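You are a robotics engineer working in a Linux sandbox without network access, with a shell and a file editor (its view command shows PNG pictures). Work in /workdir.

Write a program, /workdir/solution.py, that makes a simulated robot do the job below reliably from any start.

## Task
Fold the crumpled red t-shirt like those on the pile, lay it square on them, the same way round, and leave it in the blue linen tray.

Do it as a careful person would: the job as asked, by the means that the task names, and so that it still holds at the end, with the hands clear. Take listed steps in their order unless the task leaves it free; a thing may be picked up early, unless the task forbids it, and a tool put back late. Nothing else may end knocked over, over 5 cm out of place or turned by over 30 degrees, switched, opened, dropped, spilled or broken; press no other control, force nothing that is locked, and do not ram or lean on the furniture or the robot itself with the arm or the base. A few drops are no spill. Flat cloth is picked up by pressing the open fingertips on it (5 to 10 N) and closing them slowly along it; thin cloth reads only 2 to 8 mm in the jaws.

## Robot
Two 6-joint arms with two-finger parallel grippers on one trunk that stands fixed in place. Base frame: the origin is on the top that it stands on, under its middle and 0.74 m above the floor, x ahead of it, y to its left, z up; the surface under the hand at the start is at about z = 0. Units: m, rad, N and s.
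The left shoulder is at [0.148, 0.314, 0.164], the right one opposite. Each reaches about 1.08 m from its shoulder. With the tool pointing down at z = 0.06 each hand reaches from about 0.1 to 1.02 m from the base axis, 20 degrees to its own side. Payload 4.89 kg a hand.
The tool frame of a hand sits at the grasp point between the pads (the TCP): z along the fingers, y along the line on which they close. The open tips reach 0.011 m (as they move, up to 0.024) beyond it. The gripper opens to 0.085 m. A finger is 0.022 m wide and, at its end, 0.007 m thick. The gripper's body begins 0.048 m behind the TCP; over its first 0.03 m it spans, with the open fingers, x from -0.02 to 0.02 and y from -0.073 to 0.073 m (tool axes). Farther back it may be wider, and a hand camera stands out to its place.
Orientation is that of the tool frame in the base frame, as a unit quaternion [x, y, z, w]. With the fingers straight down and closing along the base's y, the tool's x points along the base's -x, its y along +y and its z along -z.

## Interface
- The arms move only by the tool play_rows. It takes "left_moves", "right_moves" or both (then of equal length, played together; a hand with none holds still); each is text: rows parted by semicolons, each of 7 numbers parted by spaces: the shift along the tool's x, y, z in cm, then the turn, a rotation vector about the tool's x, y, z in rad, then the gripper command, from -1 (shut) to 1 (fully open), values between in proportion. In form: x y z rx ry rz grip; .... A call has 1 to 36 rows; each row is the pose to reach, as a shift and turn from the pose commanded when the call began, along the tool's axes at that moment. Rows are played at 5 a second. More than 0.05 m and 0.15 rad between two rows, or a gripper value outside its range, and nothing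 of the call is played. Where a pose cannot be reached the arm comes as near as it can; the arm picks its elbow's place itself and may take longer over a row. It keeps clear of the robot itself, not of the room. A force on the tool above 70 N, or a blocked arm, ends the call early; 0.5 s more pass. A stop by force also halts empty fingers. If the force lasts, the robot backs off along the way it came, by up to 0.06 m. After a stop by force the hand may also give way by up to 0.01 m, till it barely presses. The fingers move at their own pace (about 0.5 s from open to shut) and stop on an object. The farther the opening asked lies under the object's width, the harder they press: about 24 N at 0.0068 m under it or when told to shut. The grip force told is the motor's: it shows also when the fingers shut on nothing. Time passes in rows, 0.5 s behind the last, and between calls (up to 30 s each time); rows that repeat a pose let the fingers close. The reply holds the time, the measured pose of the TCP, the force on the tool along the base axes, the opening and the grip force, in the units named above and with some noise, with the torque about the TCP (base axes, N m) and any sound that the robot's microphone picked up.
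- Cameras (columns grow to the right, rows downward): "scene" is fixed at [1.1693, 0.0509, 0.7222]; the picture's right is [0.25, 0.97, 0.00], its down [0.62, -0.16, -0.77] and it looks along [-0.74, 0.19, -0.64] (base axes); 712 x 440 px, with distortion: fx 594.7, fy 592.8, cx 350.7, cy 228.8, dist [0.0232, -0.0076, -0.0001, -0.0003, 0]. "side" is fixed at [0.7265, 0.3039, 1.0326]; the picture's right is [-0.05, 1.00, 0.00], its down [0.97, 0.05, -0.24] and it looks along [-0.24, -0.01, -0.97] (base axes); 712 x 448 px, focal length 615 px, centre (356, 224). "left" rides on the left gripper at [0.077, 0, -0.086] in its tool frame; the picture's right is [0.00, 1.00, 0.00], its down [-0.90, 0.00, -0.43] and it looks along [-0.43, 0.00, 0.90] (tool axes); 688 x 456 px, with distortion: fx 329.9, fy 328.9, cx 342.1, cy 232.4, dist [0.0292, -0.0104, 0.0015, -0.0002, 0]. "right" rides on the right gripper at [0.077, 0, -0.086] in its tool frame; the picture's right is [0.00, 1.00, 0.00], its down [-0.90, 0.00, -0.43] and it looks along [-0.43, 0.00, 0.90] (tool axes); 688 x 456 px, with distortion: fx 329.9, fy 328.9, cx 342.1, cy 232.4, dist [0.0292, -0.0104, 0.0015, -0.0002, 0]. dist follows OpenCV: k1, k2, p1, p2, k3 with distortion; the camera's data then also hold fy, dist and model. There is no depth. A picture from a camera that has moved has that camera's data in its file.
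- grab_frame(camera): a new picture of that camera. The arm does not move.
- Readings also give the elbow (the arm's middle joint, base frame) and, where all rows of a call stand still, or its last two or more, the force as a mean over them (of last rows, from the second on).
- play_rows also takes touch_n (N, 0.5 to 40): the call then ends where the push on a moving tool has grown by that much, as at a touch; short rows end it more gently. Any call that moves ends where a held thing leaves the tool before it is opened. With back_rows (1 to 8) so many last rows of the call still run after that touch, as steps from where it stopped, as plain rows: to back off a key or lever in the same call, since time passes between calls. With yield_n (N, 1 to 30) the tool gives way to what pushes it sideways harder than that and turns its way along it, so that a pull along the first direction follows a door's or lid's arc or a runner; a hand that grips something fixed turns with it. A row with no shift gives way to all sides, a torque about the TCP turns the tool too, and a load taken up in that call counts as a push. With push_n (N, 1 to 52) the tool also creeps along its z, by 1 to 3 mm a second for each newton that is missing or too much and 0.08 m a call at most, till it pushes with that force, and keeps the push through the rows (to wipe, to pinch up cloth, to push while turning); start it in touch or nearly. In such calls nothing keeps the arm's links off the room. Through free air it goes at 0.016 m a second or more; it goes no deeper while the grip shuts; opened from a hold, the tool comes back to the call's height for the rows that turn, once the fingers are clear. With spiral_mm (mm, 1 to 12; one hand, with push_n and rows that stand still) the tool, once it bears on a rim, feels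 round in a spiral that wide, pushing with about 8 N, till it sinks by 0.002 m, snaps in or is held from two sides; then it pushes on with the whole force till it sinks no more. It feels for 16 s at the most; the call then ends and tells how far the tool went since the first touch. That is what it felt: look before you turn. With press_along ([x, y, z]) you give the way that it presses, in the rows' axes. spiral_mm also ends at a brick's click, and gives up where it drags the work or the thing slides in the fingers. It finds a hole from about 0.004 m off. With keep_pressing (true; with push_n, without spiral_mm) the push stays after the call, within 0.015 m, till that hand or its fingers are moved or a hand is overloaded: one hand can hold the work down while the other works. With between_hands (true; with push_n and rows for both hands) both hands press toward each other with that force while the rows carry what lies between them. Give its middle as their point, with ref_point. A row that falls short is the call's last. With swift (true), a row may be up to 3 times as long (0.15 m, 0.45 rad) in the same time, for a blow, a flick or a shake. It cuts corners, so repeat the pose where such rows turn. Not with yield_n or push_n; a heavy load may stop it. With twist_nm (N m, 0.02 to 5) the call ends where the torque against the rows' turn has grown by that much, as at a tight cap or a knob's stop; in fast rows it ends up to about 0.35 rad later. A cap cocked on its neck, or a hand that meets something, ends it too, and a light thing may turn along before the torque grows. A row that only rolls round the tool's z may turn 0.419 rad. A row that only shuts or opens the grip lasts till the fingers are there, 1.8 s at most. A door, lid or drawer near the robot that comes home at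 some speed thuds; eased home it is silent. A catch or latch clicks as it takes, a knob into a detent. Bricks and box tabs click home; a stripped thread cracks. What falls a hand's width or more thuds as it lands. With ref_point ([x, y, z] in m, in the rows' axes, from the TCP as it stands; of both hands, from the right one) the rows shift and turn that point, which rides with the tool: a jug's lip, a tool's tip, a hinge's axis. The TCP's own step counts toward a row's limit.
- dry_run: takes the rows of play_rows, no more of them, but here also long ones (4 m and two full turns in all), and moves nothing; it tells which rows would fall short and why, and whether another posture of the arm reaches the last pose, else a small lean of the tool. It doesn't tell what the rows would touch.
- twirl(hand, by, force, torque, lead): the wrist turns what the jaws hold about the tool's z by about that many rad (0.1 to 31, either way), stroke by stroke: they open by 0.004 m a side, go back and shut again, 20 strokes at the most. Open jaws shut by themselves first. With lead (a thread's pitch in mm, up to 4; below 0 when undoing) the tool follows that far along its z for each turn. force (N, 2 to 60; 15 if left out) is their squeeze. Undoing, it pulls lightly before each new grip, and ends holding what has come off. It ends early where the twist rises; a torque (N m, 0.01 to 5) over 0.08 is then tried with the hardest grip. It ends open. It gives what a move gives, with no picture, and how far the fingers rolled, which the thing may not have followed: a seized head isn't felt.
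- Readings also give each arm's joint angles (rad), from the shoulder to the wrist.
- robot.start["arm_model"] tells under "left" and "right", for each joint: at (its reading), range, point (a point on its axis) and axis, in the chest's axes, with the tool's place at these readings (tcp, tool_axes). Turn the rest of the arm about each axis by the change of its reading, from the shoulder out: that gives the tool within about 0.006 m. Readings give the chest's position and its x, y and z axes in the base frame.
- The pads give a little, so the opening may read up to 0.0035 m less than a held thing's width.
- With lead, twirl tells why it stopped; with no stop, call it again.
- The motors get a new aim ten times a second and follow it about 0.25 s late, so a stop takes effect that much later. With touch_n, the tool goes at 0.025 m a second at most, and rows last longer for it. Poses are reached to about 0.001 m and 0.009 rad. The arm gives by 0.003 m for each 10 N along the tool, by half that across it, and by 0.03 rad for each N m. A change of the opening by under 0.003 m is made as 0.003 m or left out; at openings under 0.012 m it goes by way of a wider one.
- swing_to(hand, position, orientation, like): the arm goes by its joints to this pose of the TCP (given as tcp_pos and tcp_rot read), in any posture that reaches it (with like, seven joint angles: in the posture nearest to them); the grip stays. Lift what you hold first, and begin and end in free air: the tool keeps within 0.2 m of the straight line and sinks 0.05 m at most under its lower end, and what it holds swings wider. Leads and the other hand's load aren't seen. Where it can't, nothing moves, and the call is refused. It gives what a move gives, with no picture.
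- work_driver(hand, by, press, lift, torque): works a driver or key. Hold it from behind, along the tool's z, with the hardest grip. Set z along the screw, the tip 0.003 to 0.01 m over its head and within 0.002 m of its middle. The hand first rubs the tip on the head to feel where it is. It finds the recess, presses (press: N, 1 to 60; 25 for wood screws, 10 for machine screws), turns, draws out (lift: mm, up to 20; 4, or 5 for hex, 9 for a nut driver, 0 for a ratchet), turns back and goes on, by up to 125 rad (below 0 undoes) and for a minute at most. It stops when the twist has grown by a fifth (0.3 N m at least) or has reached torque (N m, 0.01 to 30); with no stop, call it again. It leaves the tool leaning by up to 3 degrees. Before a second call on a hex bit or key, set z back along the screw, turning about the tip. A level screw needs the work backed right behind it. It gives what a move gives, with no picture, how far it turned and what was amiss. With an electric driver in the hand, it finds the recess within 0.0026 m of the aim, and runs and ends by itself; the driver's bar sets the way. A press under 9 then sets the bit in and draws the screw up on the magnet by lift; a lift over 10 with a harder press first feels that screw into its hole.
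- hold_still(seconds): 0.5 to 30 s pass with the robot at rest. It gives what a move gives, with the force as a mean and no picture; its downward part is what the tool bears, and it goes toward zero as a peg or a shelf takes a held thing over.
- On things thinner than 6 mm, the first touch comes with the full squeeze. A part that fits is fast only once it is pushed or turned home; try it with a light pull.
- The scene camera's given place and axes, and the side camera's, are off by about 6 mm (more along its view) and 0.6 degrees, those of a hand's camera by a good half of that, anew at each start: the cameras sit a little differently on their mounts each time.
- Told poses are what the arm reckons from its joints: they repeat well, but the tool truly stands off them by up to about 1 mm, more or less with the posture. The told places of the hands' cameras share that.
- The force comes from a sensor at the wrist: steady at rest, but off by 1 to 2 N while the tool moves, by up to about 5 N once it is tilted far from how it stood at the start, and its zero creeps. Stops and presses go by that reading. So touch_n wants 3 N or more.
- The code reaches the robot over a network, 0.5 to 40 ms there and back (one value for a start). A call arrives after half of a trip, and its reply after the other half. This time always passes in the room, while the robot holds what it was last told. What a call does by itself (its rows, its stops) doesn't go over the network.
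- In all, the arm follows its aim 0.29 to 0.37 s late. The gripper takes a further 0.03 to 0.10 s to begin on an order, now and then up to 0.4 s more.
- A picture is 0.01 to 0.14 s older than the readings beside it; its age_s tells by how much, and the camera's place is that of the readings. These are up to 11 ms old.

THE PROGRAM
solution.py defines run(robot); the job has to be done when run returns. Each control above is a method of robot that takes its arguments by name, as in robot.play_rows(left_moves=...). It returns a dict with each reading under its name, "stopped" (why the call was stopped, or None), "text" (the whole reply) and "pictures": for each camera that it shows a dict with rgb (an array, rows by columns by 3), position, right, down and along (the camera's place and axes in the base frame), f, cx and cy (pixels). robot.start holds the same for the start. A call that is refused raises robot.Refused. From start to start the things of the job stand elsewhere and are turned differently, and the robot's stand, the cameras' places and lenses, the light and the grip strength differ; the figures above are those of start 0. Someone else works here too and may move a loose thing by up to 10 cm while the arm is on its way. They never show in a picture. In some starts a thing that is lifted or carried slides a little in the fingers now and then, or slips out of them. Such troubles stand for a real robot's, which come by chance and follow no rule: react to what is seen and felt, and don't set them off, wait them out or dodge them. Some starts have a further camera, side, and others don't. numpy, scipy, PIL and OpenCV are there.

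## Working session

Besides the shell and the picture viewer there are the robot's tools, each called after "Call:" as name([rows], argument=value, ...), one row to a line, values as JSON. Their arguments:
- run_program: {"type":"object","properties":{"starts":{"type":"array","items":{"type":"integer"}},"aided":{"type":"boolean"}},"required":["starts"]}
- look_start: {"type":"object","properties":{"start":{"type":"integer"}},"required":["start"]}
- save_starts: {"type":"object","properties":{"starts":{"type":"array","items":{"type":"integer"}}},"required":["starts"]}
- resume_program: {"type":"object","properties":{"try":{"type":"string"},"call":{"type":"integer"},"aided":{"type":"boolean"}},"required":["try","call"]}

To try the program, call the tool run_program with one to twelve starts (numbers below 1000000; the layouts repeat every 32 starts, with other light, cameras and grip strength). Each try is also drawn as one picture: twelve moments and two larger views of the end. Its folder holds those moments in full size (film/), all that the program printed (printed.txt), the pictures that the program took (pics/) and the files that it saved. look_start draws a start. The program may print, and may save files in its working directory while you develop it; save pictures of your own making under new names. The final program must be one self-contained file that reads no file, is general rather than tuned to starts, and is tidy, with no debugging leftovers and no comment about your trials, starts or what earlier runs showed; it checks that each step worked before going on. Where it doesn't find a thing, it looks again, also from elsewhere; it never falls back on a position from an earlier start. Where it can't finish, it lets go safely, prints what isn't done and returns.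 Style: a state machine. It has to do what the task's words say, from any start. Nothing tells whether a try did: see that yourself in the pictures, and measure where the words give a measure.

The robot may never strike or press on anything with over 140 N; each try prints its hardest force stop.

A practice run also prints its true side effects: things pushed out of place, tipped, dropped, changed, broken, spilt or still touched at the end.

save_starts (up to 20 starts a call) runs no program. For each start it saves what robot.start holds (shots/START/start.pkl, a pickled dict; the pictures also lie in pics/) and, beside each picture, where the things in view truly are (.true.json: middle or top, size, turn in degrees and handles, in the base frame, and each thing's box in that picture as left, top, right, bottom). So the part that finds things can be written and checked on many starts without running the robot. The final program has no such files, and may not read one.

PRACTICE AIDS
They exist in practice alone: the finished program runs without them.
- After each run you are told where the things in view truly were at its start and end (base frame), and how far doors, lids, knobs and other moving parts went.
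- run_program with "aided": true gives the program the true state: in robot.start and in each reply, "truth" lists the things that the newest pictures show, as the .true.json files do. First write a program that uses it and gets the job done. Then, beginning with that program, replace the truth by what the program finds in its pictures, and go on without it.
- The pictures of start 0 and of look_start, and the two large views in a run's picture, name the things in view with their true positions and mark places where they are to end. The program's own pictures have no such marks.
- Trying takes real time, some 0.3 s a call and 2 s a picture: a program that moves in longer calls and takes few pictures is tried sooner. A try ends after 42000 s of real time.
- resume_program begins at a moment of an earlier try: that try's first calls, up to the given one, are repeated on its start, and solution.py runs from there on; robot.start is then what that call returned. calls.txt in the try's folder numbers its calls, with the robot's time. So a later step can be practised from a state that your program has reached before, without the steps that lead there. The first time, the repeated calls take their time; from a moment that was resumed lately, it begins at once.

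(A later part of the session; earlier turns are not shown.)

```bash
cd /workdir; ls; wc -l src/*.py; cat src/c_job.py
```

```text
build.sh
devsol.py
exp
final.py
pics
real.sh
runs
shots
sim
solution.py
src
src_F
src_v1
src_v2
start0
tools
view
  457 src/a_arms.py
  375 src/b_eyes.py
  779 src/c_job.py
  123 src/dev.py
 1734 total


# ---------------------------------------------------------------- where and how to lay the shirt

DIAGONAL = 0.7
# The pairs of corners from which the shirt hangs open, with the cost of the creases that each leaves.
HOLD_COSTS = {("hem", "hem"): 0, ("hem", "shoulder"): 0, ("hem", "sleeve"): 7}
PACKET = 0.36
WAIST = SHIRT_LENGTH - PACKET
GATHER = 0.022
HOVER = 0.1
FAST, CARRY, SLOW = 0.55, 0.33, 0.15
HANG_PLACE = np.array([0.48, 0.0])
CAMERA = np.array([0.077, 0, -0.086 - FINGERTIP])
PLACES = Frame(*(lambda x, y, angle: (np.c_[x.ravel(), y.ravel()], angle.ravel()))(
    *np.meshgrid(np.arange(0.1, 0.85, 0.02), np.arange(-0.45, 0.55, 0.02), np.arange(-24, 24) * PI / 24)))

# The hands' zigzag over the pile: speed, distance back from the last place, height.
ZIGZAG = [(CARRY, 0.035, 0.51), (0.2, 0.293, 0.278), (0.2, 0.138, 0.172), (0.2, 0.033, 0.067), (0.1, 0, 0.018)]
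# A hand scoops up all layers of a crease: how far in it grips, how much it is tilted, and how far it sweeps.
BITE, TILT, SWEEP = 0.033, 0.45, 0.027

# How a held shirt comes to lie: the hands' speed and places at each stage, the way that they draw it,
# and the points that it then covers.
Layout = namedtuple("Layout", "stages way cover")
# A layout put somewhere, a name for the hold, and the places where the hands pinch.
Option = namedtuple("Option", "cost layout frame hold points", defaults=[None, None])


def ramp(value, easy, limit):
    share = (value - easy) / (limit - easy)
    return np.where(share > 1, np.inf, np.clip(share, 0, 1) ** 2)


def reach_effort(hand, point, height=0.0):
    """A rough cost of having a hand at a place."""
    own, other = (length(point - BASES[h][:2]) for h in (hand, OTHER[hand]))
    return (ramp(np.hypot(own, max(height - 0.16, 0)), 0.85, 1.04) + ramp(own, 0.34, 0.24)
            + ramp(other, 0.33, 0.2) + ramp(length(point), 0.3, 0.14) + 5 * ramp(point[..., 0], 0.2, -0.15))


def effort(left, right, heights=(0.0, 0.0)):
    """A rough cost of having both hands at places."""
    crossed = np.abs(wrap(bearing(left - right) - bearing((left + right) / 2 + [0.3, 0]) - PI / 2))
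    return sum(map(reach_effort, HANDS, (left, right), heights)) + ramp(crossed, 0.7, 2.2)


def either_way(*pairs):
    """The cost of taking both hands through pairs of places, whichever hand takes which."""
    return np.minimum(sum(effort(a, b) for a, b in pairs), sum(effort(b, a) for a, b in pairs))


def drawn_flat(ends, way, depth, cover):
    """The layout of a shirt that hangs by two points and is drawn over the table until they are at their ends."""
    path = [(CARRY, depth + 0.05, depth + 0.04), (CARRY, 0.86 * depth, 0.8 * depth), (0.38, 0.42 * depth, 0.35 * depth),
            (0.3, 0.06, 0.035), (SLOW, 0, 0.012)]
    return Layout([(speed, lifted({hand: end - back * unit(way) for hand, end in ends.items()}, height))
                   for speed, back, height in path], way, cover)


def turned_over(starts, ends, rise, height):
    """The stages that take two held points over to their ends in low arcs."""
    return [(SLOW if angle > 3 else 0.28,
             {hand: np.array([*(start + (ends[hand] - start) * (1 - math.cos(angle)) / 2),
                              height + rise * length(ends[hand] - start) * math.sin(angle)])
              for hand, start in starts.items()}) for angle in np.linspace(0, PI, 7)[1:]]


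def rough_layouts(span):
    """The layouts of a shirt that is held by any two points."""
    depth = np.interp(span, [0.5, 0.72], [0.62, 0.47])
    cover = cover_points(np.array([[0, span / 2], [0, -span / 2], [-depth, -0.17], [-depth, 0.17]]))
    return [drawn_flat({"left": np.array([0, y]), "right": np.array([0, -y])}, 0.0, depth, cover)
            for y in (span / 2, -span / 2)]


def hold_of(corners):
    """The kinds of two corners, if the shirt hangs open from them."""
    kinds, sides = zip(*sorted(corners))
    return kinds if kinds in HOLD_COSTS and (sides[0] == sides[1]) == (kinds[0] != kinds[1]) else None


def flat_layout(corners):
    """The layout of a shirt that is held by its hem or by one side."""
    ends = dict(zip(HANDS, map(grasp_place, corners)))
    way = bearing(ends["left"] - ends["right"]) + PI / 2
    way += PI * ((COVER.mean(0) - ends["left"]) @ unit(way) > 0)
    cover = COVER[(COVER - ends["left"]) @ unit(way) < 0.04]
    return drawn_flat(ends, way, ((ends["left"] - OUTLINE) @ unit(way)).max() - 0.015, cover)


def spanned(layout, span):
    """The layout with the hands a given distance apart."""
    stages = [(speed, spaced((ends["left"] + ends["right"])[:2] / 2, bearing(ends["left"] - ends["right"]), span,
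                             ends["left"][2])) for speed, ends in layout.stages]
    return layout._replace(stages=stages)


def folded_places(places, side):
    """Where places on one side go when it is folded in."""
    return places * [1, -1] + [0, side * (2 * SIDE_FOLD + GATHER)]


def hem_places(side):
    """Where the hem is pinched once one side is folded in."""
    return np.array([[INSET, side * (SIDE_FOLD - INSET)], [INSET, -side * 0.2]])


def raised_places(places, side):
    """Where places on the hem go when it is brought up over the waist."""
    return places * [-1, 1] + [2 * WAIST - GATHER, -side * 0.004]


def crease_places(side):
    """Where the half folded shirt is held on its folded side: at the shoulder and at the waist."""
    return np.array([[0.55, side * (SIDE_FOLD - BITE)], [WAIST + 0.035, side * (SIDE_FOLD - BITE)]])


def pile_layout(hands, side, places=None, middle=WAIST + PACKET / 2):
    """The layout, in the pile's frame, of the half folded shirt that is held at two places on its crease."""
    places = crease_places(side) if places is None else places
    along = dict(zip(hands, middle - places[:, 0] + [-0.005, 0.005]))
    stages = [(speed, {hand: np.array([along[hand], side * (SIDE_FOLD - 0.027 - back), PILE_TOP + height])
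                       for hand in HANDS}) for speed, back, height in ZIGZAG]
    return Layout(stages, side * PI / 2, PILE_OUTLINE)


def stage_effort(points, frames):
    return effort(*(frames.world(points[hand]) for hand in HANDS), [points[hand][2] for hand in HANDS])


def placements(layout, room, goal):
    """Options of frames in which the shirt could be laid out, the best first."""
    def kept(frames, cost):
        return Frame(frames.origin[cost < np.inf], frames.angle[cost < np.inf]), cost[cost < np.inf]

    way, across = unit(layout.way), unit(layout.way + PI / 2)
    farthest, *_, last = sorted((points for _, points in layout.stages), key=lambda points: points["left"][:2] @ way)
    frames = PLACES.moved(-layout.cover.mean(0))
    frames, cost = kept(frames, stage_effort(last, frames))
    for end in last.values():
        cost += ramp(room.free(frames.world(end)), 0.06, 0.02)
        cost += ramp(room.off_tray(frames.world(end[:2] - 0.1 * way)), 0.06, 0.02)
    frames, cost = kept(frames, cost + stage_effort(farthest, frames))
    spread = (layout.cover - farthest["left"][:2]) @ across
    curtain = frames.world(farthest["left"][:2] + np.linspace(spread.min(), spread.max(), 9)[:, None, None] * across)
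    cost += 3 * ramp(off_robot(curtain).min(0), 0.16, 0.06) + ramp(room.off_counter(curtain).min(0), 0.15, 0.05)
    frames, cost = kept(frames, cost)
    points = frames.world(layout.cover[:, None])
    off = (room.on_table(points) < 0).mean(0)
    cost += 3 * ramp(off, 0, 0.3) + 25 * off
    cost += 3 * ramp(room.off_tray(points).min(0), 0.04, -0.03) + 3 * ramp(off_robot(points).min(0), 0.05, 0)
    frames, cost = kept(frames, cost)
    cost += goal(frames)
    return [Option(cost[k], layout, Frame(frames.origin[k], frames.angle[k]))
            for k in np.argsort(cost)[:36:3] if cost[k] < np.inf]


def trail_lines(hand, room):
    """Frames along whose x a hand could trail the shirt, whose far end comes to lie a little past their origin."""
    start, end = PLACES.world([-0.08, 0]), PLACES.world([0.7, 0])
    cost = reach_effort(hand, start, 0.82) + ramp(room.on_table(start), 0.08, -0.03) + ramp(-end[:, 0], -0.35, -0.15)
    cost += ramp(room.on_table(end), 0.05, -0.25) + 4 * ramp(room.off_tray(PLACES.world([0.47, 0])), 0.2, 0.04)
    for x in (0.02, 0.3):
        cost += effort(**{hand: end, OTHER[hand]: PLACES.world([x, 0])}) / 2
    for x in (-0.02, 0.14, 0.3):
        cost += 2 * ramp(room.free(PLACES.world([x, 0])), 0.15, 0.04)
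    for x in (0.4, 0.55, 0.7):
        cost += ramp(off_robot(PLACES.world([x, 0])), 0.22, 0.1)
    return [Frame(PLACES.origin[k], PLACES.angle[k]) for k in np.argsort(cost)[:30:2] if cost[k] < np.inf]


def pair_step(speed, left, right, grip=SHUT, tilt=None, rests=False, pause=0.0):
    """A step of both hands, which head along the line between them; a tilt points their fingers off it that way."""
    yaw = wrap(bearing(np.subtract(left, right)), PI / 2)
    leans = ANY_LEAN if tilt is None else BOTH_TIPS_DOWN + [0, np.dot(tilt, unit(yaw + PI / 2))]
    return Step(speed, {hand: Aim(point, yaw, grip, leans, rests) for hand, point in zip(HANDS, (left, right))}, pause)


def lifted(points, height):
    return {hand: np.array([*point[:2], height]) for hand, point in points.items()}


def shifted(points, across, rise=0.0):
    return {hand: point + [*across, rise] for hand, point in points.items()}


def descent(points, grip=AJAR, tilt=(0, 0)):
    """Steps that bring the open fingers of both hands down on two places."""
    return [pair_step(speed, **shifted(points, (0, 0), rise), grip=grip, tilt=tilt, rests=True)
            for speed, rise in [(FAST, HOVER), (0.25, 0.025), (0.08, 0)]]


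def spaced(middle, angle, span, height):
    return lifted({"left": middle + unit(angle) * span / 2, "right": middle - unit(angle) * span / 2}, height)


def carry_steps(points, middle, target, clearance):
    """Steps that lift two held points above the middle of the cloth and swing them round to above a target."""
    (start, line), (end, final) = (((p["left"] + p["right"])[:2] / 2, (p["left"] - p["right"])[:2])
                                   for p in (points, target))
    first, last = wrap(bearing(line), PI / 2), wrap(bearing(final), PI / 2)
    route = [(start + 0.4 * (middle - start), first, 0.3)]
    route += [(middle + share * (end - middle), first + share * (last - first), 1) for share in np.linspace(0, 1, 4)]
    steps = []
    for centre, angle, rise in route:
        ends = spaced(centre, angle, length(line) + rise * (length(final) - length(line)), 0)
        for hand in HANDS:
            ends[hand][2] = (1 - rise) * points[hand][2] + rise * (target[hand][2] + clearance)
        steps.append(pair_step(CARRY, **ends))
    return steps


def placed_stages(layout, frame):
    return [(speed, {hand: np.array([*frame.world(p), p[2]]) for hand, p in ends.items()}) for speed, ends in layout.stages]


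def lay_legs(option):
    """Legs that let the held shirt down and let go of it."""
    stages = placed_stages(option.layout, option.frame)
    return [[pair_step(speed, **ends) for speed, ends in stages],
            [pair_step(speed, **shifted(stages[-1][1], (0, 0), rise), grip=AJAR, pause=pause)
             for speed, rise, pause in [(SLOW, 0, 0.35), (CARRY, 0.11, 0)]]]


def hanging_legs(points, middle, option, slack=0.0):
    """Legs that hang the shirt from two held points above where it is to be let down, do so, and let go of it."""
    ends = placed_stages(option.layout, option.frame)[0][1]
    line = ends["left"] - ends["right"]
    target = spaced((ends["left"] + ends["right"])[:2] / 2, bearing(line), length(line) - slack, ends["left"][2])
    carry = carry_steps(points, middle, target, 0.03) + [pair_step(0.07, **target)] * (not slack)
    return [carry, *lay_legs(option)]


def drape_legs(points, inward, layout, pile, last_tilt):
    """Legs that scoop up a crease at two points, peel it off the table, carry it to the pile, drape it and let go."""
    stages = placed_stages(layout, pile)
    back, peeled = -unit(pile.angle + layout.way), shifted(points, 0.1 * inward, 0.17)
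    peel = [pair_step(SLOW, **shifted(points, 0.005 * inward, 0.04), tilt=TILT * inward),
            pair_step(0.25, **peeled, tilt=TILT * inward)]
    carry = carry_steps(peeled, (peeled["left"] + peeled["right"])[:2] / 2 + 0.1 * inward, stages[0][1], 0.04)
    down = [pair_step(speed, **ends, tilt=last_tilt * back if k > 2 else None) for k, (speed, ends) in enumerate(stages)]
    let_go = [pair_step(speed, **shifted(stages[-1][1], -away * back, rise), grip=NARROW, tilt=tilt, pause=pause)
              for speed, away, rise, tilt, pause in [(SLOW, 0, 0.004, last_tilt * back, 0.4),
                                                     (0.08, 0.03, 0.025, last_tilt * back, 0), (CARRY, 0.02, 0.11, None, 0)]]
    return [descent(shifted(points, -SWEEP * inward, -0.001), WIDE, TILT * inward), peel,
            carry + [down[0]._replace(speed=0.12, pause=0.6)], down[1:], let_go]


def push_ways(tray, axis, distance, gap):
    """Ways to set the open fingertips beside the tray and push it along one of its axes.

    On its left the hand leans over the tray, as the counter overhangs there.
    """
    way = np.eye(2)[axis] * np.sign(distance)
    lean, slant, aside = (0.42, 0.24, 0.02) if way[1] < 0 else (-0.12, -0.1, 0)
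    side = Frame(tray.world([aside, 0] - way * (TRAY_HALF[axis] + 0.0115)), tray.angle + bearing(way))

    def at(speed, ahead, height, turn):
        aim = Aim([*side.world([ahead + slant * height, 0]), height], side.angle + turn, WIDE,
                  np.array([[-lean * math.cos(turn), 0]]), True)
        return Step(speed, {"left": aim})

    end = abs(distance)
    return [([at(FAST, -0.008, 0.19, turn), at(0.25, -gap, 0.05, turn)], [at(0.1, -gap, 0.002, turn)],
             [at(0.1, end, 0.002, turn), at(0.1, end - 0.02, 0.006, turn), at(0.3, end - 0.03, 0.19, turn)])
            for turn in (0, PI)]


def camera_aim(place, target, yaw):
    """The aim that puts a hand's camera at a place, with a target in the part of its picture that is clear."""
    offset = Frame(place[:2], yaw).local(target)
    lean = math.atan2(length(offset), place[2]) * unit(bearing(offset)) + [-0.22, 0]
    point = place - attitude(np.array([[0, 0, 0, yaw, *lean]])).apply(CAMERA)[0]
    return Aim(point, yaw, OPEN, lean[None])


def rest_aim(hand):
    return Aim(BASES[hand] + [0.34, 0, 0.26], 0.0, OPEN)


# ---------------------------------------------------------------- the job

class Job:
    """The state machine: each state does one step and returns the next state."""

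    def __init__(self, robot):
        self.robot = robot
        fixed = [p["position"] for name, p in robot.start["pictures"].items() if name not in HANDS]
        self.room = Room(fixed)
        self.arms = Arms(robot, self.room)
< truncated lines 315-524 >
...ray and the pile."""
        views = self.look_around(np.array([0.45, 0.05]), 0.72, 0.24)
        try:
            self.room.tray = find_tray(views)[0]
        except Trouble:
            views += self.look_around(np.array([0.3, 0.3])) + self.look_around(np.array([0.6, -0.2]))
            self.room.tray = find_tray(views)[0]
        above = self.see_tray()
        self.pile = find_pile(above, self.room.tray)
        self.room.tray = self.home = Frame(self.room.tray.origin, wrap(2 * self.room.tray.angle, 2 * self.pile.angle) / 2)
        self.room.table, self.room.table_half = find_table(views + above, self.home)
        try:
            self.cloth = Cloth(views + above, self.room)
        except Trouble:
            return self.assess
        self.expected = self.cloth.centre
        return self.pull_out if self.cloth.area < 0.12 else self.assess

    def assess(self):
        """Looks how the shirt lies and chooses what to do with it."""
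        cloth = self.see_cloth()
        laid, self.laid = self.laid, None
        drawn = laid is not None and self.holds[-1] in HOLD_COSTS
        angles = [self.shirt.angle] if drawn else np.arange(12) * PI / 6
        self.shirt, likeness = cloth.match([OUTLINE] + [fallen(OUTLINE, side) for side in (1, -1) if drawn], angles) if cloth.area > 0.2 else (None, 0)
        if likeness > (0.7 if drawn else 0.8):
            self.shirt, misfit = cloth.align(self.shirt, BODY_RIM)
            self.corners = {name: cloth.grasp_near(self.shirt.world(place), self.shirt.angle + way, 0.12)
                            for name, (place, way) in CORNERS.items()}
            if not cloth.face_up and not np.any(misfit > np.where(BODY_RIM[:, 0] > 0.5, 0.02, 0.05)):
                return self.fold_side
        else:
            self.corners = cloth.as_laid(laid) if laid is not None else {}
        return self.spread if len(self.corners) > 1 else self.pull_out

    def pull_out(self):
        """Pinches a tip of the heap and lifts it."""
        if self.cloth.area < 0.12:
            self.see_cloth(0.5, 0.13)
        tips = [(self.cloth.grasp_near(tip, way, 0.01), way) for tip, way in self.cloth.tips()]
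        tips = [(place, way) for place, way in tips if self.room.free(place) > 0.01]
        for (place, way), hand in itertools.product(tips[self.misses % 3:] + tips, HANDS):
            down = [Step(speed, {hand: Aim([*place, z], way, AJAR, BOTH_TIPS_DOWN, True)})
                    for speed, z in [(FAST, 0.15), (0.25, 0.03), (0.08, 0.003)]]
            down[0].aims[OTHER[hand]] = rest_aim(OTHER[hand])
            rise = [Step(CARRY, {hand: Aim([*(place + self.cloth.centre) / 2, 0.3], way, SHUT)})]
            try:
                approach, rise = self.arms.plan(down, rise, twists=(0, -0.5, 0.5, -1, 1))[1]
            except NoWay:
                continue
            self.arms.follow(approach)
            self.arms.pinch([hand])
            self.holder, self.trailings = hand, 0
            self.arms.follow(rise)
            return self.trail
        raise NoWay("no tip of the shirt is in reach")

    def trail(self):
        """Hangs the shirt from one hand and trails it on the table, so that its lowest corner ends farthest off."""
        arms, hand = self.arms, self.holder
        for line in trail_lines(hand, self.room):
            yaw = bearing(line.world([0.3, 0]) - BASES[hand][:2])
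            steps = [Step(CARRY, {hand: Aim([*line.world([x, 0]), z], yaw, SHUT)}, pause)
                     for x, z, pause in [(-0.08, 0.82, 0.6), (0.3, 0.52, 0), (0.6, 0.3, 0), (0.7, 0.27, 0)]]
            steps[0].aims[OTHER[hand]] = rest_aim(OTHER[hand])
            try:
                leg = arms.plan(steps, twists=(0, -0.8, 0.8, PI / 2), loose=[hand])[1][0]
            except NoWay:
                continue
            arms.follow(leg)
            self.line = line
            self.trailings += 1
            return self.take_far_end
        raise NoWay("there is no room to trail the shirt")

    def take_far_end(self):
        """Takes the trailing end with the free hand and stretches the shirt between the hands."""
        arms, line, hand = self.arms, self.line, OTHER[self.holder]
        cloth = Cloth(self.look({hand: line.world([0.16, 0])}, 0.6, keep=[self.holder]), self.room)
        tip = cloth.rim[(cloth.rim @ line.x).argmin()]
        if sample(cloth.clear, tip - 0.02 * line.x) < 0.5:
            raise Trouble("the shirt's far end is not in sight")
        held = {self.holder: arms.point(self.holder), **lifted({hand: cloth.grasp_near(tip, line.angle + PI, 0.01)}, 0.003)}
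        span = min(length(held["left"] - held["right"]) + 0.05, 0.74)
        hopeful = span > 0.6 or self.trailings > 2
        down = [Step(step.speed, {hand: step.aims[hand]}) for step in descent(held)]
        hang = carry_steps(held, HANG_PLACE, spaced(HANG_PLACE, PI / 2, span if hopeful else 0.3, 0.62), 0)
        approach, hang = arms.plan(down, hang, twists=(0, -0.8, 0.8, PI / 2), loose=[self.holder])[1]
        arms.follow(approach)
        arms.pinch([hand])
        arms.follow(hang)
        if hopeful:
            self.span = self.stretch(0.82) - 0.025
            if self.span > DIAGONAL or self.trailings > 2:
                return self.lay_open
            arms.go(pair_step(CARRY, **spaced(HANG_PLACE, PI / 2, 0.3, 0.7)))
        arms.release([self.holder], rise=0)
        self.holder = hand
        return self.trail

    def lay_open(self):
        """Lays the shirt down from the two corners by which it is stretched."""
        options = [option._replace(hold="diagonal") for layout in rough_layouts(self.span)
                   for option in placements(layout, self.room, self.diagonal_goal)]
        points = {hand: self.arms.point(hand) for hand in HANDS}
        option, legs = self.choose(options, partial(hanging_legs, points, HANG_PLACE))
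        if not option:
            raise NoWay("there is no room to lay the shirt out")
        self.lay(option, legs)
        return self.assess

    def spread(self):
        """Hangs the shirt from two corners, if it can so that it comes to lie on its face."""
        places = {name: p for name, p in self.corners.items() if p is not None and self.room.free(p) > 0.008}
        self.finals = self.finals or {corners: placements(flat_layout(corners), self.room, partial(self.flat_goal, corners=corners))
                                      for corners in itertools.permutations(CORNERS, 2) if hold_of(corners)}
        options = []
        for names, mirror in itertools.product(itertools.permutations(places, 2), (1, -1)):
            hold = hold_of(names)
            cost = effort(*(places[name] for name in names)) + HOLD_COSTS.get(hold, np.inf) + 2 * max(self.holds[-3:].count(hold) - 1, 0)
            if cost < np.inf:
                corners = tuple((kind, side * mirror) for kind, side in names)
                face_up = self.cloth.face_up == (mirror > 0)
                found = not face_up and self.finals.get(corners)
                found = found or placements(flat_layout(corners), self.room, partial(self.open_goal, face_up=face_up))
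                points = lifted(dict(zip(HANDS, (places[name] for name in names))), 0.003)
                options += [option._replace(cost=cost + option.cost + 0.3 * rank, hold=hold, points=points)
                            for rank, option in enumerate(found)]
        middle = np.clip(self.cloth.centre, HANG_PLACE - [0.06, 0.2], HANG_PLACE + 0.1)
        self.option, legs = self.choose(
            options, lambda option: [descent(option.points), *hanging_legs(option.points, middle, option, 0.04)],
            twists=(0, -0.7, 0.7, PI / 2))
        if not self.option:
            return self.pull_out
        self.arms.follow(legs[0])
        self.arms.pinch(HANDS)
        self.arms.follow(legs[1])
        return self.draw_flat

    def draw_flat(self):
        """Stretches the hanging shirt and draws it over the table until it lies flat."""
        ends = self.option.layout.stages[0][1]
        span = length(ends["left"] - ends["right"])
        spans = min(self.stretch(span + 0.04) - 0.015, span + 0.01), span - 0.02
        options = [self.option._replace(cost=k, layout=spanned(self.option.layout, s)) for k, s in enumerate(spans)]
        option, legs = self.choose(options, lay_legs)
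        if not option:
            raise NoWay("the arms cannot draw the shirt flat")
        self.lay(option, legs)
        return self.assess

    def fold_side(self):
        """Folds one side in over the back, by its hem corner and its sleeve."""
        options = []
        for side in (1, -1):
            places = [self.corners[kind, side] for kind in ("hem", "sleeve")]
            if all(place is not None for place in places) and side * self.shirt.local(places[1])[1] > 0.29:
                places = self.shirt.local(places)
                options += self.fold_options(places, folded_places(places, side), 0.27, 0.012, folded_outline(side, 0), side,
                                             self.fold_goal(Frame([self.shirt.origin], np.array([self.shirt.angle])), side)[0])
        option = self.turn_over(options)
        if not option:
            return self.spread
        self.side = option.hold
        return self.fold_hem

    def fold_hem(self):
        """Checks the folded side, and brings the hem up to the shoulders."""
        cloth, side = self.see_cloth(), self.side
        outline = folded_outline(side, 0)
        shirt, likeness = cloth.match([outline, fallen(outline, -side)], [self.shirt.angle])
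        self.shirt, bulge = shirt, _ = cloth.squared(shirt, side, (0.06, 0.18, 0.3, 0.42, 0.54))
        if likeness < 0.85 or cloth.face_up or cloth.lettered:
            self.corners = {name: cloth.grasp_near(shirt.world(place), shirt.angle + way, 0.12)
                            for name, (place, way) in CORNERS.items() if name[1] != side}
            return self.spread
        places = hem_places(side)
        places[1, 1] = -side * min(cloth.edge(shirt, (0.07, 0), (0, -side)) - 0.025, 0.2)
        places[:, 0] = [0.12 - cloth.edge(shirt, (0.12, y), (-1, 0)) + INSET for y in places[:, 1]]
        if not self.turn_over(self.fold_options(places, raised_places(places, side), 0.3, 0.018, folded_outline(side, WAIST), "waist")):
            raise NoWay("the arms cannot bring the hem up")
        return self.measure

    def measure(self):
        """Checks the half folded shirt and finds the places to take it by."""
        cloth, side = self.see_cloth(0.55, 0.13), self.side
        outline = folded_outline(side, WAIST)
        shirt, likeness = cloth.match([outline, fallen(outline, -side)], [self.shirt.angle])
        if likeness < 0.8:
            raise Trouble("the hem is not folded up neatly")
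        self.shirt = shirt = cloth.squared(shirt, side, (0.36, 0.42, 0.48, 0.54))[0]
        waists = [0.45 - cloth.edge(shirt, (0.45, side * y), (-1, 0)) for y in (0.1, -0.1)]
        self.grasps = crease_places(side)
        self.grasps[:, 0] = max(shirt.local(self.laid), key=lambda p: side * p[1])[0] + 0.008, waists[0] + 0.035
        self.grasps[:, 1] += [side * (cloth.edge(shirt, (x, 0), (0, side)) - SIDE_FOLD) for x in self.grasps[:, 0]]
        self.middle = (SHIRT_LENGTH + np.mean(waists)) / 2
        return self.fetch_tray

    def fetch_tray(self):
        """Brings the tray to a place where both hands can drape the shirt on its pile."""
        ways, costs = self.docks(self.shirt, self.side)
        room = copy.copy(self.room)
        for k in np.argsort(costs[:, 0])[:min(np.isfinite(costs).sum(), 10)]:
            room.tray, self.carriers = ways[k]
            try:
                self.plan_drape(self.carriers, Frame(self.pile.origin + room.tray.origin - self.room.tray.origin, self.pile.angle), room)
            except NoWay:
                continue
            self.pile = find_pile(self.move_tray(room.tray.origin), self.room.tray)
            return self.drape
        raise NoWay("the arms cannot take the shirt to the pile")

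    def drape(self):
        """Lifts the shirt by its folded side and lets it down on the pile in a zigzag that tucks the other side under."""
        arms = self.arms
        approach, peel, *legs = self.plan_drape(self.carriers, self.pile, self.room)
        arms.follow(approach)
        arms.pinch(HANDS, 4)
        arms.follow(peel)
        if self.left_behind() and self.scoops < 3:
            self.scoops += 1
            arms.follow(Leg(peel.poses[::-1] + 0.006 * np.eye(7)[2], peel.seconds[-1] - peel.seconds[::-1]))
            arms.release()
            return self.measure
        self.lay(Option(0, Layout([], 0, PILE_OUTLINE), self.pile, "crease"), legs)
        return self.check

    def left_behind(self):
        """Whether cloth still lies where the shoulder was before the folded side was peeled off the table."""
        hand = self.carriers[0]
        plan = Plan([View(self.robot.grab_frame(camera=hand)["pictures"][hand], hand, self.arms)], 0.006)
        spot = self.shirt.world(inner_points(box([0.04, 0.02]), 0.005) + [0.56, self.side * 0.11])
        return sample(plan.red, spot).mean() > 0.5 * sample(plan.seen, spot).mean()

    def check(self):
        """Looks whether the shirt lies square on the pile."""
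        self.look_around(self.pile.origin, 0.55, 0.14)
        return self.finish

    def finish(self):
        """Puts the tray back and takes the hands away."""
        if length(self.room.tray.origin - self.home.origin) > 0.022:
            self.move_tray(self.home.origin)
        self.arms.go(Step(FAST, {hand: rest_aim(hand) for hand in HANDS}), period=2 * PI)
        return None

    def recover(self):
        """Puts down what the hands still hold and begins again with a look."""
        arms = self.arms
        self.misses += 1
        self.laid = None
        if arms.holding and max(arms.point(hand)[2] for hand in arms.holding) > 0.15:
            hand = max(arms.holding, key=lambda h: arms.point(h)[2])
            free = OTHER[hand]
            arms.release([free], rise=0)
            cost = reach_effort(hand, PLACES.origin, 0.6) - 20 * self.room.free(PLACES.origin)
            self.expected = PLACES.origin[cost.argmin()]
            route = [(*arms.point(hand)[:2], 0.6), (*self.expected, 0.65), (*self.expected, 0.16)]
            steps = [Step(CARRY, {hand: Aim(point, arms.pose[hand][YAW], SHUT)}) for point in route]
            steps[0].aims[free] = rest_aim(free)
            arms.go(*steps)
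        arms.release()
        return self.assess if self.room.table is not None else self.survey


def run(robot):
    job = Job(robot)
    state = job.survey
    for _ in range(80):
        try:
            state = state()
        except Trouble as trouble:
            print(f"{state.__name__}: {trouble}")
            if job.misses >= 12:
                break
            state = job.recover
        if state is None:
            return
    print("not done: the shirt is not folded on the pile")
```

```bash
cd /workdir; sed -n 310,530p src/c_job.py
```

```text
                self.arms.go(Step(FAST, aims), period=2 * PI)
            except NoWay:
                continue
            return [View(self.robot.grab_frame(camera=hand)["pictures"][hand], hand, self.arms) for hand in targets]
        raise NoWay("there is no place to look from")

    def look_around(self, centre, height=0.68, spread=0.17):
        centre = np.clip(centre, [0.3, -0.25], [0.7, 0.3])
        return self.look({"left": centre + [0, spread], "right": centre - [0, spread]}, height)

    def see_cloth(self, height=0.68, spread=0.17):
        """Looks where the shirt is expected, and again from above what shows of it if that is not all."""
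        views = self.look_around(self.expected, height, spread)
        for centre in ([0.35, 0.2], [0.6, -0.15], None):
            try:
                self.cloth = Cloth(views, self.room)
                if self.cloth.hidden < 0.0005 or centre is None:
                    break
                centre = (self.cloth.centre + centre) / 2
            except Trouble:
                if centre is None:
                    raise
            views += self.look_around(centre)
        self.expected = self.cloth.centre
        return self.cloth

    def see_tray(self):
        """Finds the tray from above its right side, where the pile does not hide its rim."""
        for height in (0.62, 0.7, 0.55):
            views = self.look({"left": self.room.tray.origin}, height, aside=(0, -0.09))
            tray, seen = find_tray(views, self.room.tray)
            self.room.tray = Frame(tray.origin, wrap(2 * tray.angle, 2 * self.room.tray.angle) / 2)
            if seen > 0.95:
                break
        return views

    # ------------------------------------------------------------ handling

    def first_way(self, ways, **options):
        """The cheapest of some ways to make a move, each given as legs of steps."""
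        best = (np.inf,)
        for legs in ways:
            try:
                cost, planned = self.arms.plan(*legs, **options)
            except NoWay:
                continue
            if cost < best[0]:
                best = cost, planned
        if len(best) == 1:
            raise NoWay("the arms cannot make the move")
        return best[1]

    def stretch(self, limit):
        """Moves the hands apart until the cloth between them is taut; returns their distance."""
        points = {hand: self.arms.point(hand) for hand in HANDS}
        line = points["left"] - points["right"]
        wide = spaced((points["left"] + points["right"])[:2] / 2, bearing(line), limit, points["left"][2])
        self.arms.follow(self.arms.plan([pair_step(0.05, **wide)])[1][0], touch_n=4)
        return length(self.arms.point("left") - self.arms.point("right"))

    def choose(self, options, legs, **settings):
        """The cheapest option whose legs the arms can serve, with these planned."""
        for option in sorted(options, key=lambda option: option.cost)[:16]:
            try:
                return option, self.arms.plan(*legs(option), **settings)[1]
            except NoWay:
                continue
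        return None, None

    def lay(self, option, legs):
        """Follows legs that end with letting go of the shirt, and notes how it should lie."""
        arms = self.arms
        for leg in legs[:-1]:
            arms.follow(leg)
        self.shirt, self.expected = option.frame, option.frame.world(option.layout.cover.mean(0))
        self.laid = np.array([arms.point(hand)[:2] for hand in HANDS])
        self.holds.append(option.hold)
        arms.holding.clear()
        arms.follow(legs[-1])

    def turn_over(self, options):
        """Pinches two places of the lying shirt and turns them over by the cheapest option, which it returns."""
        option, legs = self.choose(options, lambda option: [descent(option.points), *lay_legs(option)],
                                   twists=(0, -0.6, 0.6, PI / 2))
        if option:
            self.arms.follow(legs[0])
            self.arms.pinch(HANDS)
            self.lay(option, legs[1:])
        return option

    def fold_options(self, places, targets, rise, height, cover, hold, cost=0.0):
        """Options for turning two places of the lying shirt over to their targets, with either hand at each."""
        options = []
        for hands in (HANDS, HANDS[::-1]):
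            starts, ends = dict(zip(hands, places)), dict(zip(hands, targets))
            total = cost + sum(effort(**{hand: self.shirt.world(p[hand]) for hand in HANDS}) for p in (starts, ends))
            points = lifted({hand: self.shirt.world(place) for hand, place in starts.items()}, 0.003)
            if total < np.inf and min(self.room.free(self.shirt.world(places))) > 0.003:
                options.append(Option(total, Layout(turned_over(starts, ends, rise, height), 0, cover), self.shirt, hold, points))
        return options

    def move_tray(self, target):
        """Pushes the tray with the left hand's fingertips until its middle is at a place."""
        gaps = itertools.cycle((0.01, 0.017, 0.005))
        gap = next(gaps)
        for _ in range(6):
            views = self.see_tray()
            tray = self.room.tray
            error = tray.local(target)
            if np.abs(error).max() < 0.022:
                return views
            axis = int(np.abs(error).argmax())
            approach, sink, push = self.first_way(push_ways(tray, axis, error[axis], gap), period=2 * PI,
                                                  room=self.room.for_pushing())
            self.arms.follow(approach)
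            if self.arms.follow(sink, touch_n=6) and self.arms.lowest("left") > 0.006:
                gap = next(gaps)
                self.arms.go(Step(SLOW, {"left": self.arms.here("left", self.arms.backward("left", 0.12))}),
                             room=self.room.for_pushing())
                continue
            self.arms.follow(push)
            self.room.tray = tray.moved(np.eye(2)[axis] * error[axis])
        raise Trouble("the tray does not go where it is pushed")

    # ------------------------------------------------------------ what makes a place good for the next step

    def diagonal_goal(self, frames):
        """A doubled shirt should have each end of its fold, and the corner opposite, where the hands can take them."""
        sides = [(frames.world([0, y * self.span / 2]), frames.world([-0.42, y * 0.12])) for y in (-1, 1)]
        return sum(np.minimum(3 * ramp(self.room.free(far), 0.05, -0.05) + 2 * either_way((end, far)), 8)
                   for end, far in sides)

    def open_goal(self, frames, face_up):
        """A shirt that is only spread should lie where the hands can take it again and lay it on its face."""
        cost = np.full(len(frames.angle), 25.0)
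        for corners, options in self.finals.items():
            if options:
                places = [frames.world(grasp_place((kind, -side if face_up else side))) for kind, side in corners]
                grasp = 2 * effort(*places) + sum(ramp(self.room.free(place), 0.05, 0.015) for place in places)
                cost = np.minimum(cost, grasp + options[0].cost + HOLD_COSTS[hold_of(corners)])
        return cost + 8

    def flat_goal(self, frames, corners):
        """A shirt on its face should lie where a side can be folded in; a held shoulder lets its sleeve fall over."""
        costs = []
        for side in [side for side in (1, -1) if ("shoulder", side) not in corners]:
            places = np.array([grasp_place((kind, side)) for kind in ("hem", "sleeve")])
            starts, ends = (frames.world(p[:, None]) for p in (places, folded_places(places, side)))
            cost = either_way(starts, ends) + 2 * ramp(self.room.free(starts), 0.06, 0.012).sum(0)
            open_to = cost < np.inf
            cost[open_to] += self.fold_goal(Frame(frames.origin[open_to], frames.angle[open_to]), side)
            costs.append(cost)
        return np.min(costs, 0)

    def fold_goal(self, frames, side):
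        """A shirt with one side folded in should lie where its hem can be brought up and its crease be taken."""
        hem = hem_places(side)
        hem, raised = (frames.world(places[:, None]) for places in (hem, raised_places(hem, side)))
        top = frames.world(np.array([[SHIRT_LENGTH, 0.07], [SHIRT_LENGTH, -0.07], [SHOULDER, side * SIDE_FOLD],
                                     [SHOULDER, -side * SIDE_FOLD]])[:, None])
        cost = either_way(hem, raised) + 2 * ramp(self.room.free(hem), 0.08, 0.015).sum(0)
        return cost + 2 * ramp(self.room.free(top), 0.06, 0.0).sum(0) + self.docks(frames, side)[1].min(0)

    def docks(self, shirts, side):
        """Places for the tray, with the hands that take half folded shirts there, and the cost of each for each shirt."""
        rim = shirts.world(rim_points(folded_outline(side, WAIST), 0.12)[:, None])
        grasps, wrists = (shirts.world(crease_places(side)[:, None] + [0, side * out]) for out in (0.03, 0.1))
        ways, costs = [], []
        for hands, shift in itertools.product((HANDS, HANDS[::-1]), np.arange(0, 0.4, 0.03)):
            dock = self.home.moved([0, -shift])
            cost = sum(8 * reach_effort(hand, dock.world(points[hand]), points[hand][2])
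                       for _, points in pile_layout(hands, side).stages for hand in HANDS) + 2 * shift + 0.5 * (shift > 0)
            if cost < np.inf or not ways:
                ways.append((dock, hands))
                costs.append(cost + effort(**dict(zip(hands, grasps)))
                             + 3 * ramp(outside_box(dock.local(rim), TRAY_HALF).min(0), 0.07, 0.01)
                             + 3 * ramp(outside_box(dock.local(wrists), TRAY_HALF).min(0), 0.06, 0.01))
        return ways, np.array(costs)

    def plan_drape(self, hands, pile, room):
        points = lifted(dict(zip(hands, self.shirt.world(self.grasps))), 0.0)
        layout = pile_layout(hands, self.side, self.grasps, self.middle)
        option, legs = self.choose([Option(-tilt, layout, pile) for tilt in (0.45, 0.2, 0)],
                                   lambda option: drape_legs(points, -self.side * self.shirt.y, layout, pile, -option.cost), room=room)
        if not option:
            raise NoWay("the arms cannot take the shirt to the pile")
        return legs

    # ------------------------------------------------------------ states

    def survey(self):
        """Finds the table, the tray and the pile."""
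        views = self.look_around(np.array([0.45, 0.05]), 0.72, 0.24)
        try:
            self.room.tray = find_tray(views)[0]
        except Trouble:
            views += self.look_around(np.array([0.3, 0.3])) + self.look_around(np.array([0.6, -0.2]))
            self.room.tray = find_tray(views)[0]
        above = self.see_tray()
        self.pile = find_pile(above, self.room.tray)
        self.room.tray = self.home = Frame(self.room.tray.origin, wrap(2 * self.room.tray.angle, 2 * self.pile.angle) / 2)
        self.room.table, self.room.table_half = find_table(views + above, self.home)
        try:
            self.cloth = Cloth(views + above, self.room)
        except Trouble:
            return self.assess
        self.expected = self.cloth.centre
        return self.pull_out if self.cloth.area < 0.12 else self.assess

    def assess(self):
        """Looks how the shirt lies and chooses what to do with it."""
        cloth = self.see_cloth()
        laid, self.laid = self.laid, None
        drawn = laid is not None and self.holds[-1] in HOLD_COSTS
        angles = [self.shirt.angle] if drawn else np.arange(12) * PI / 6
        self.shirt, likeness = cloth.match([OUTLINE] + [fallen(OUTLINE, side) for side in (1, -1) if drawn], angles) if cloth.area > 0.2 else (None, 0)
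        if likeness > (0.7 if drawn else 0.8):
            self.shirt, misfit = cloth.align(self.shirt, BODY_RIM)
            self.corners = {name: cloth.grasp_near(self.shirt.world(place), self.shirt.angle + way, 0.12)
                            for name, (place, way) in CORNERS.items()}
            if not cloth.face_up and not np.any(misfit > np.where(BODY_RIM[:, 0] > 0.5, 0.02, 0.05)):
```

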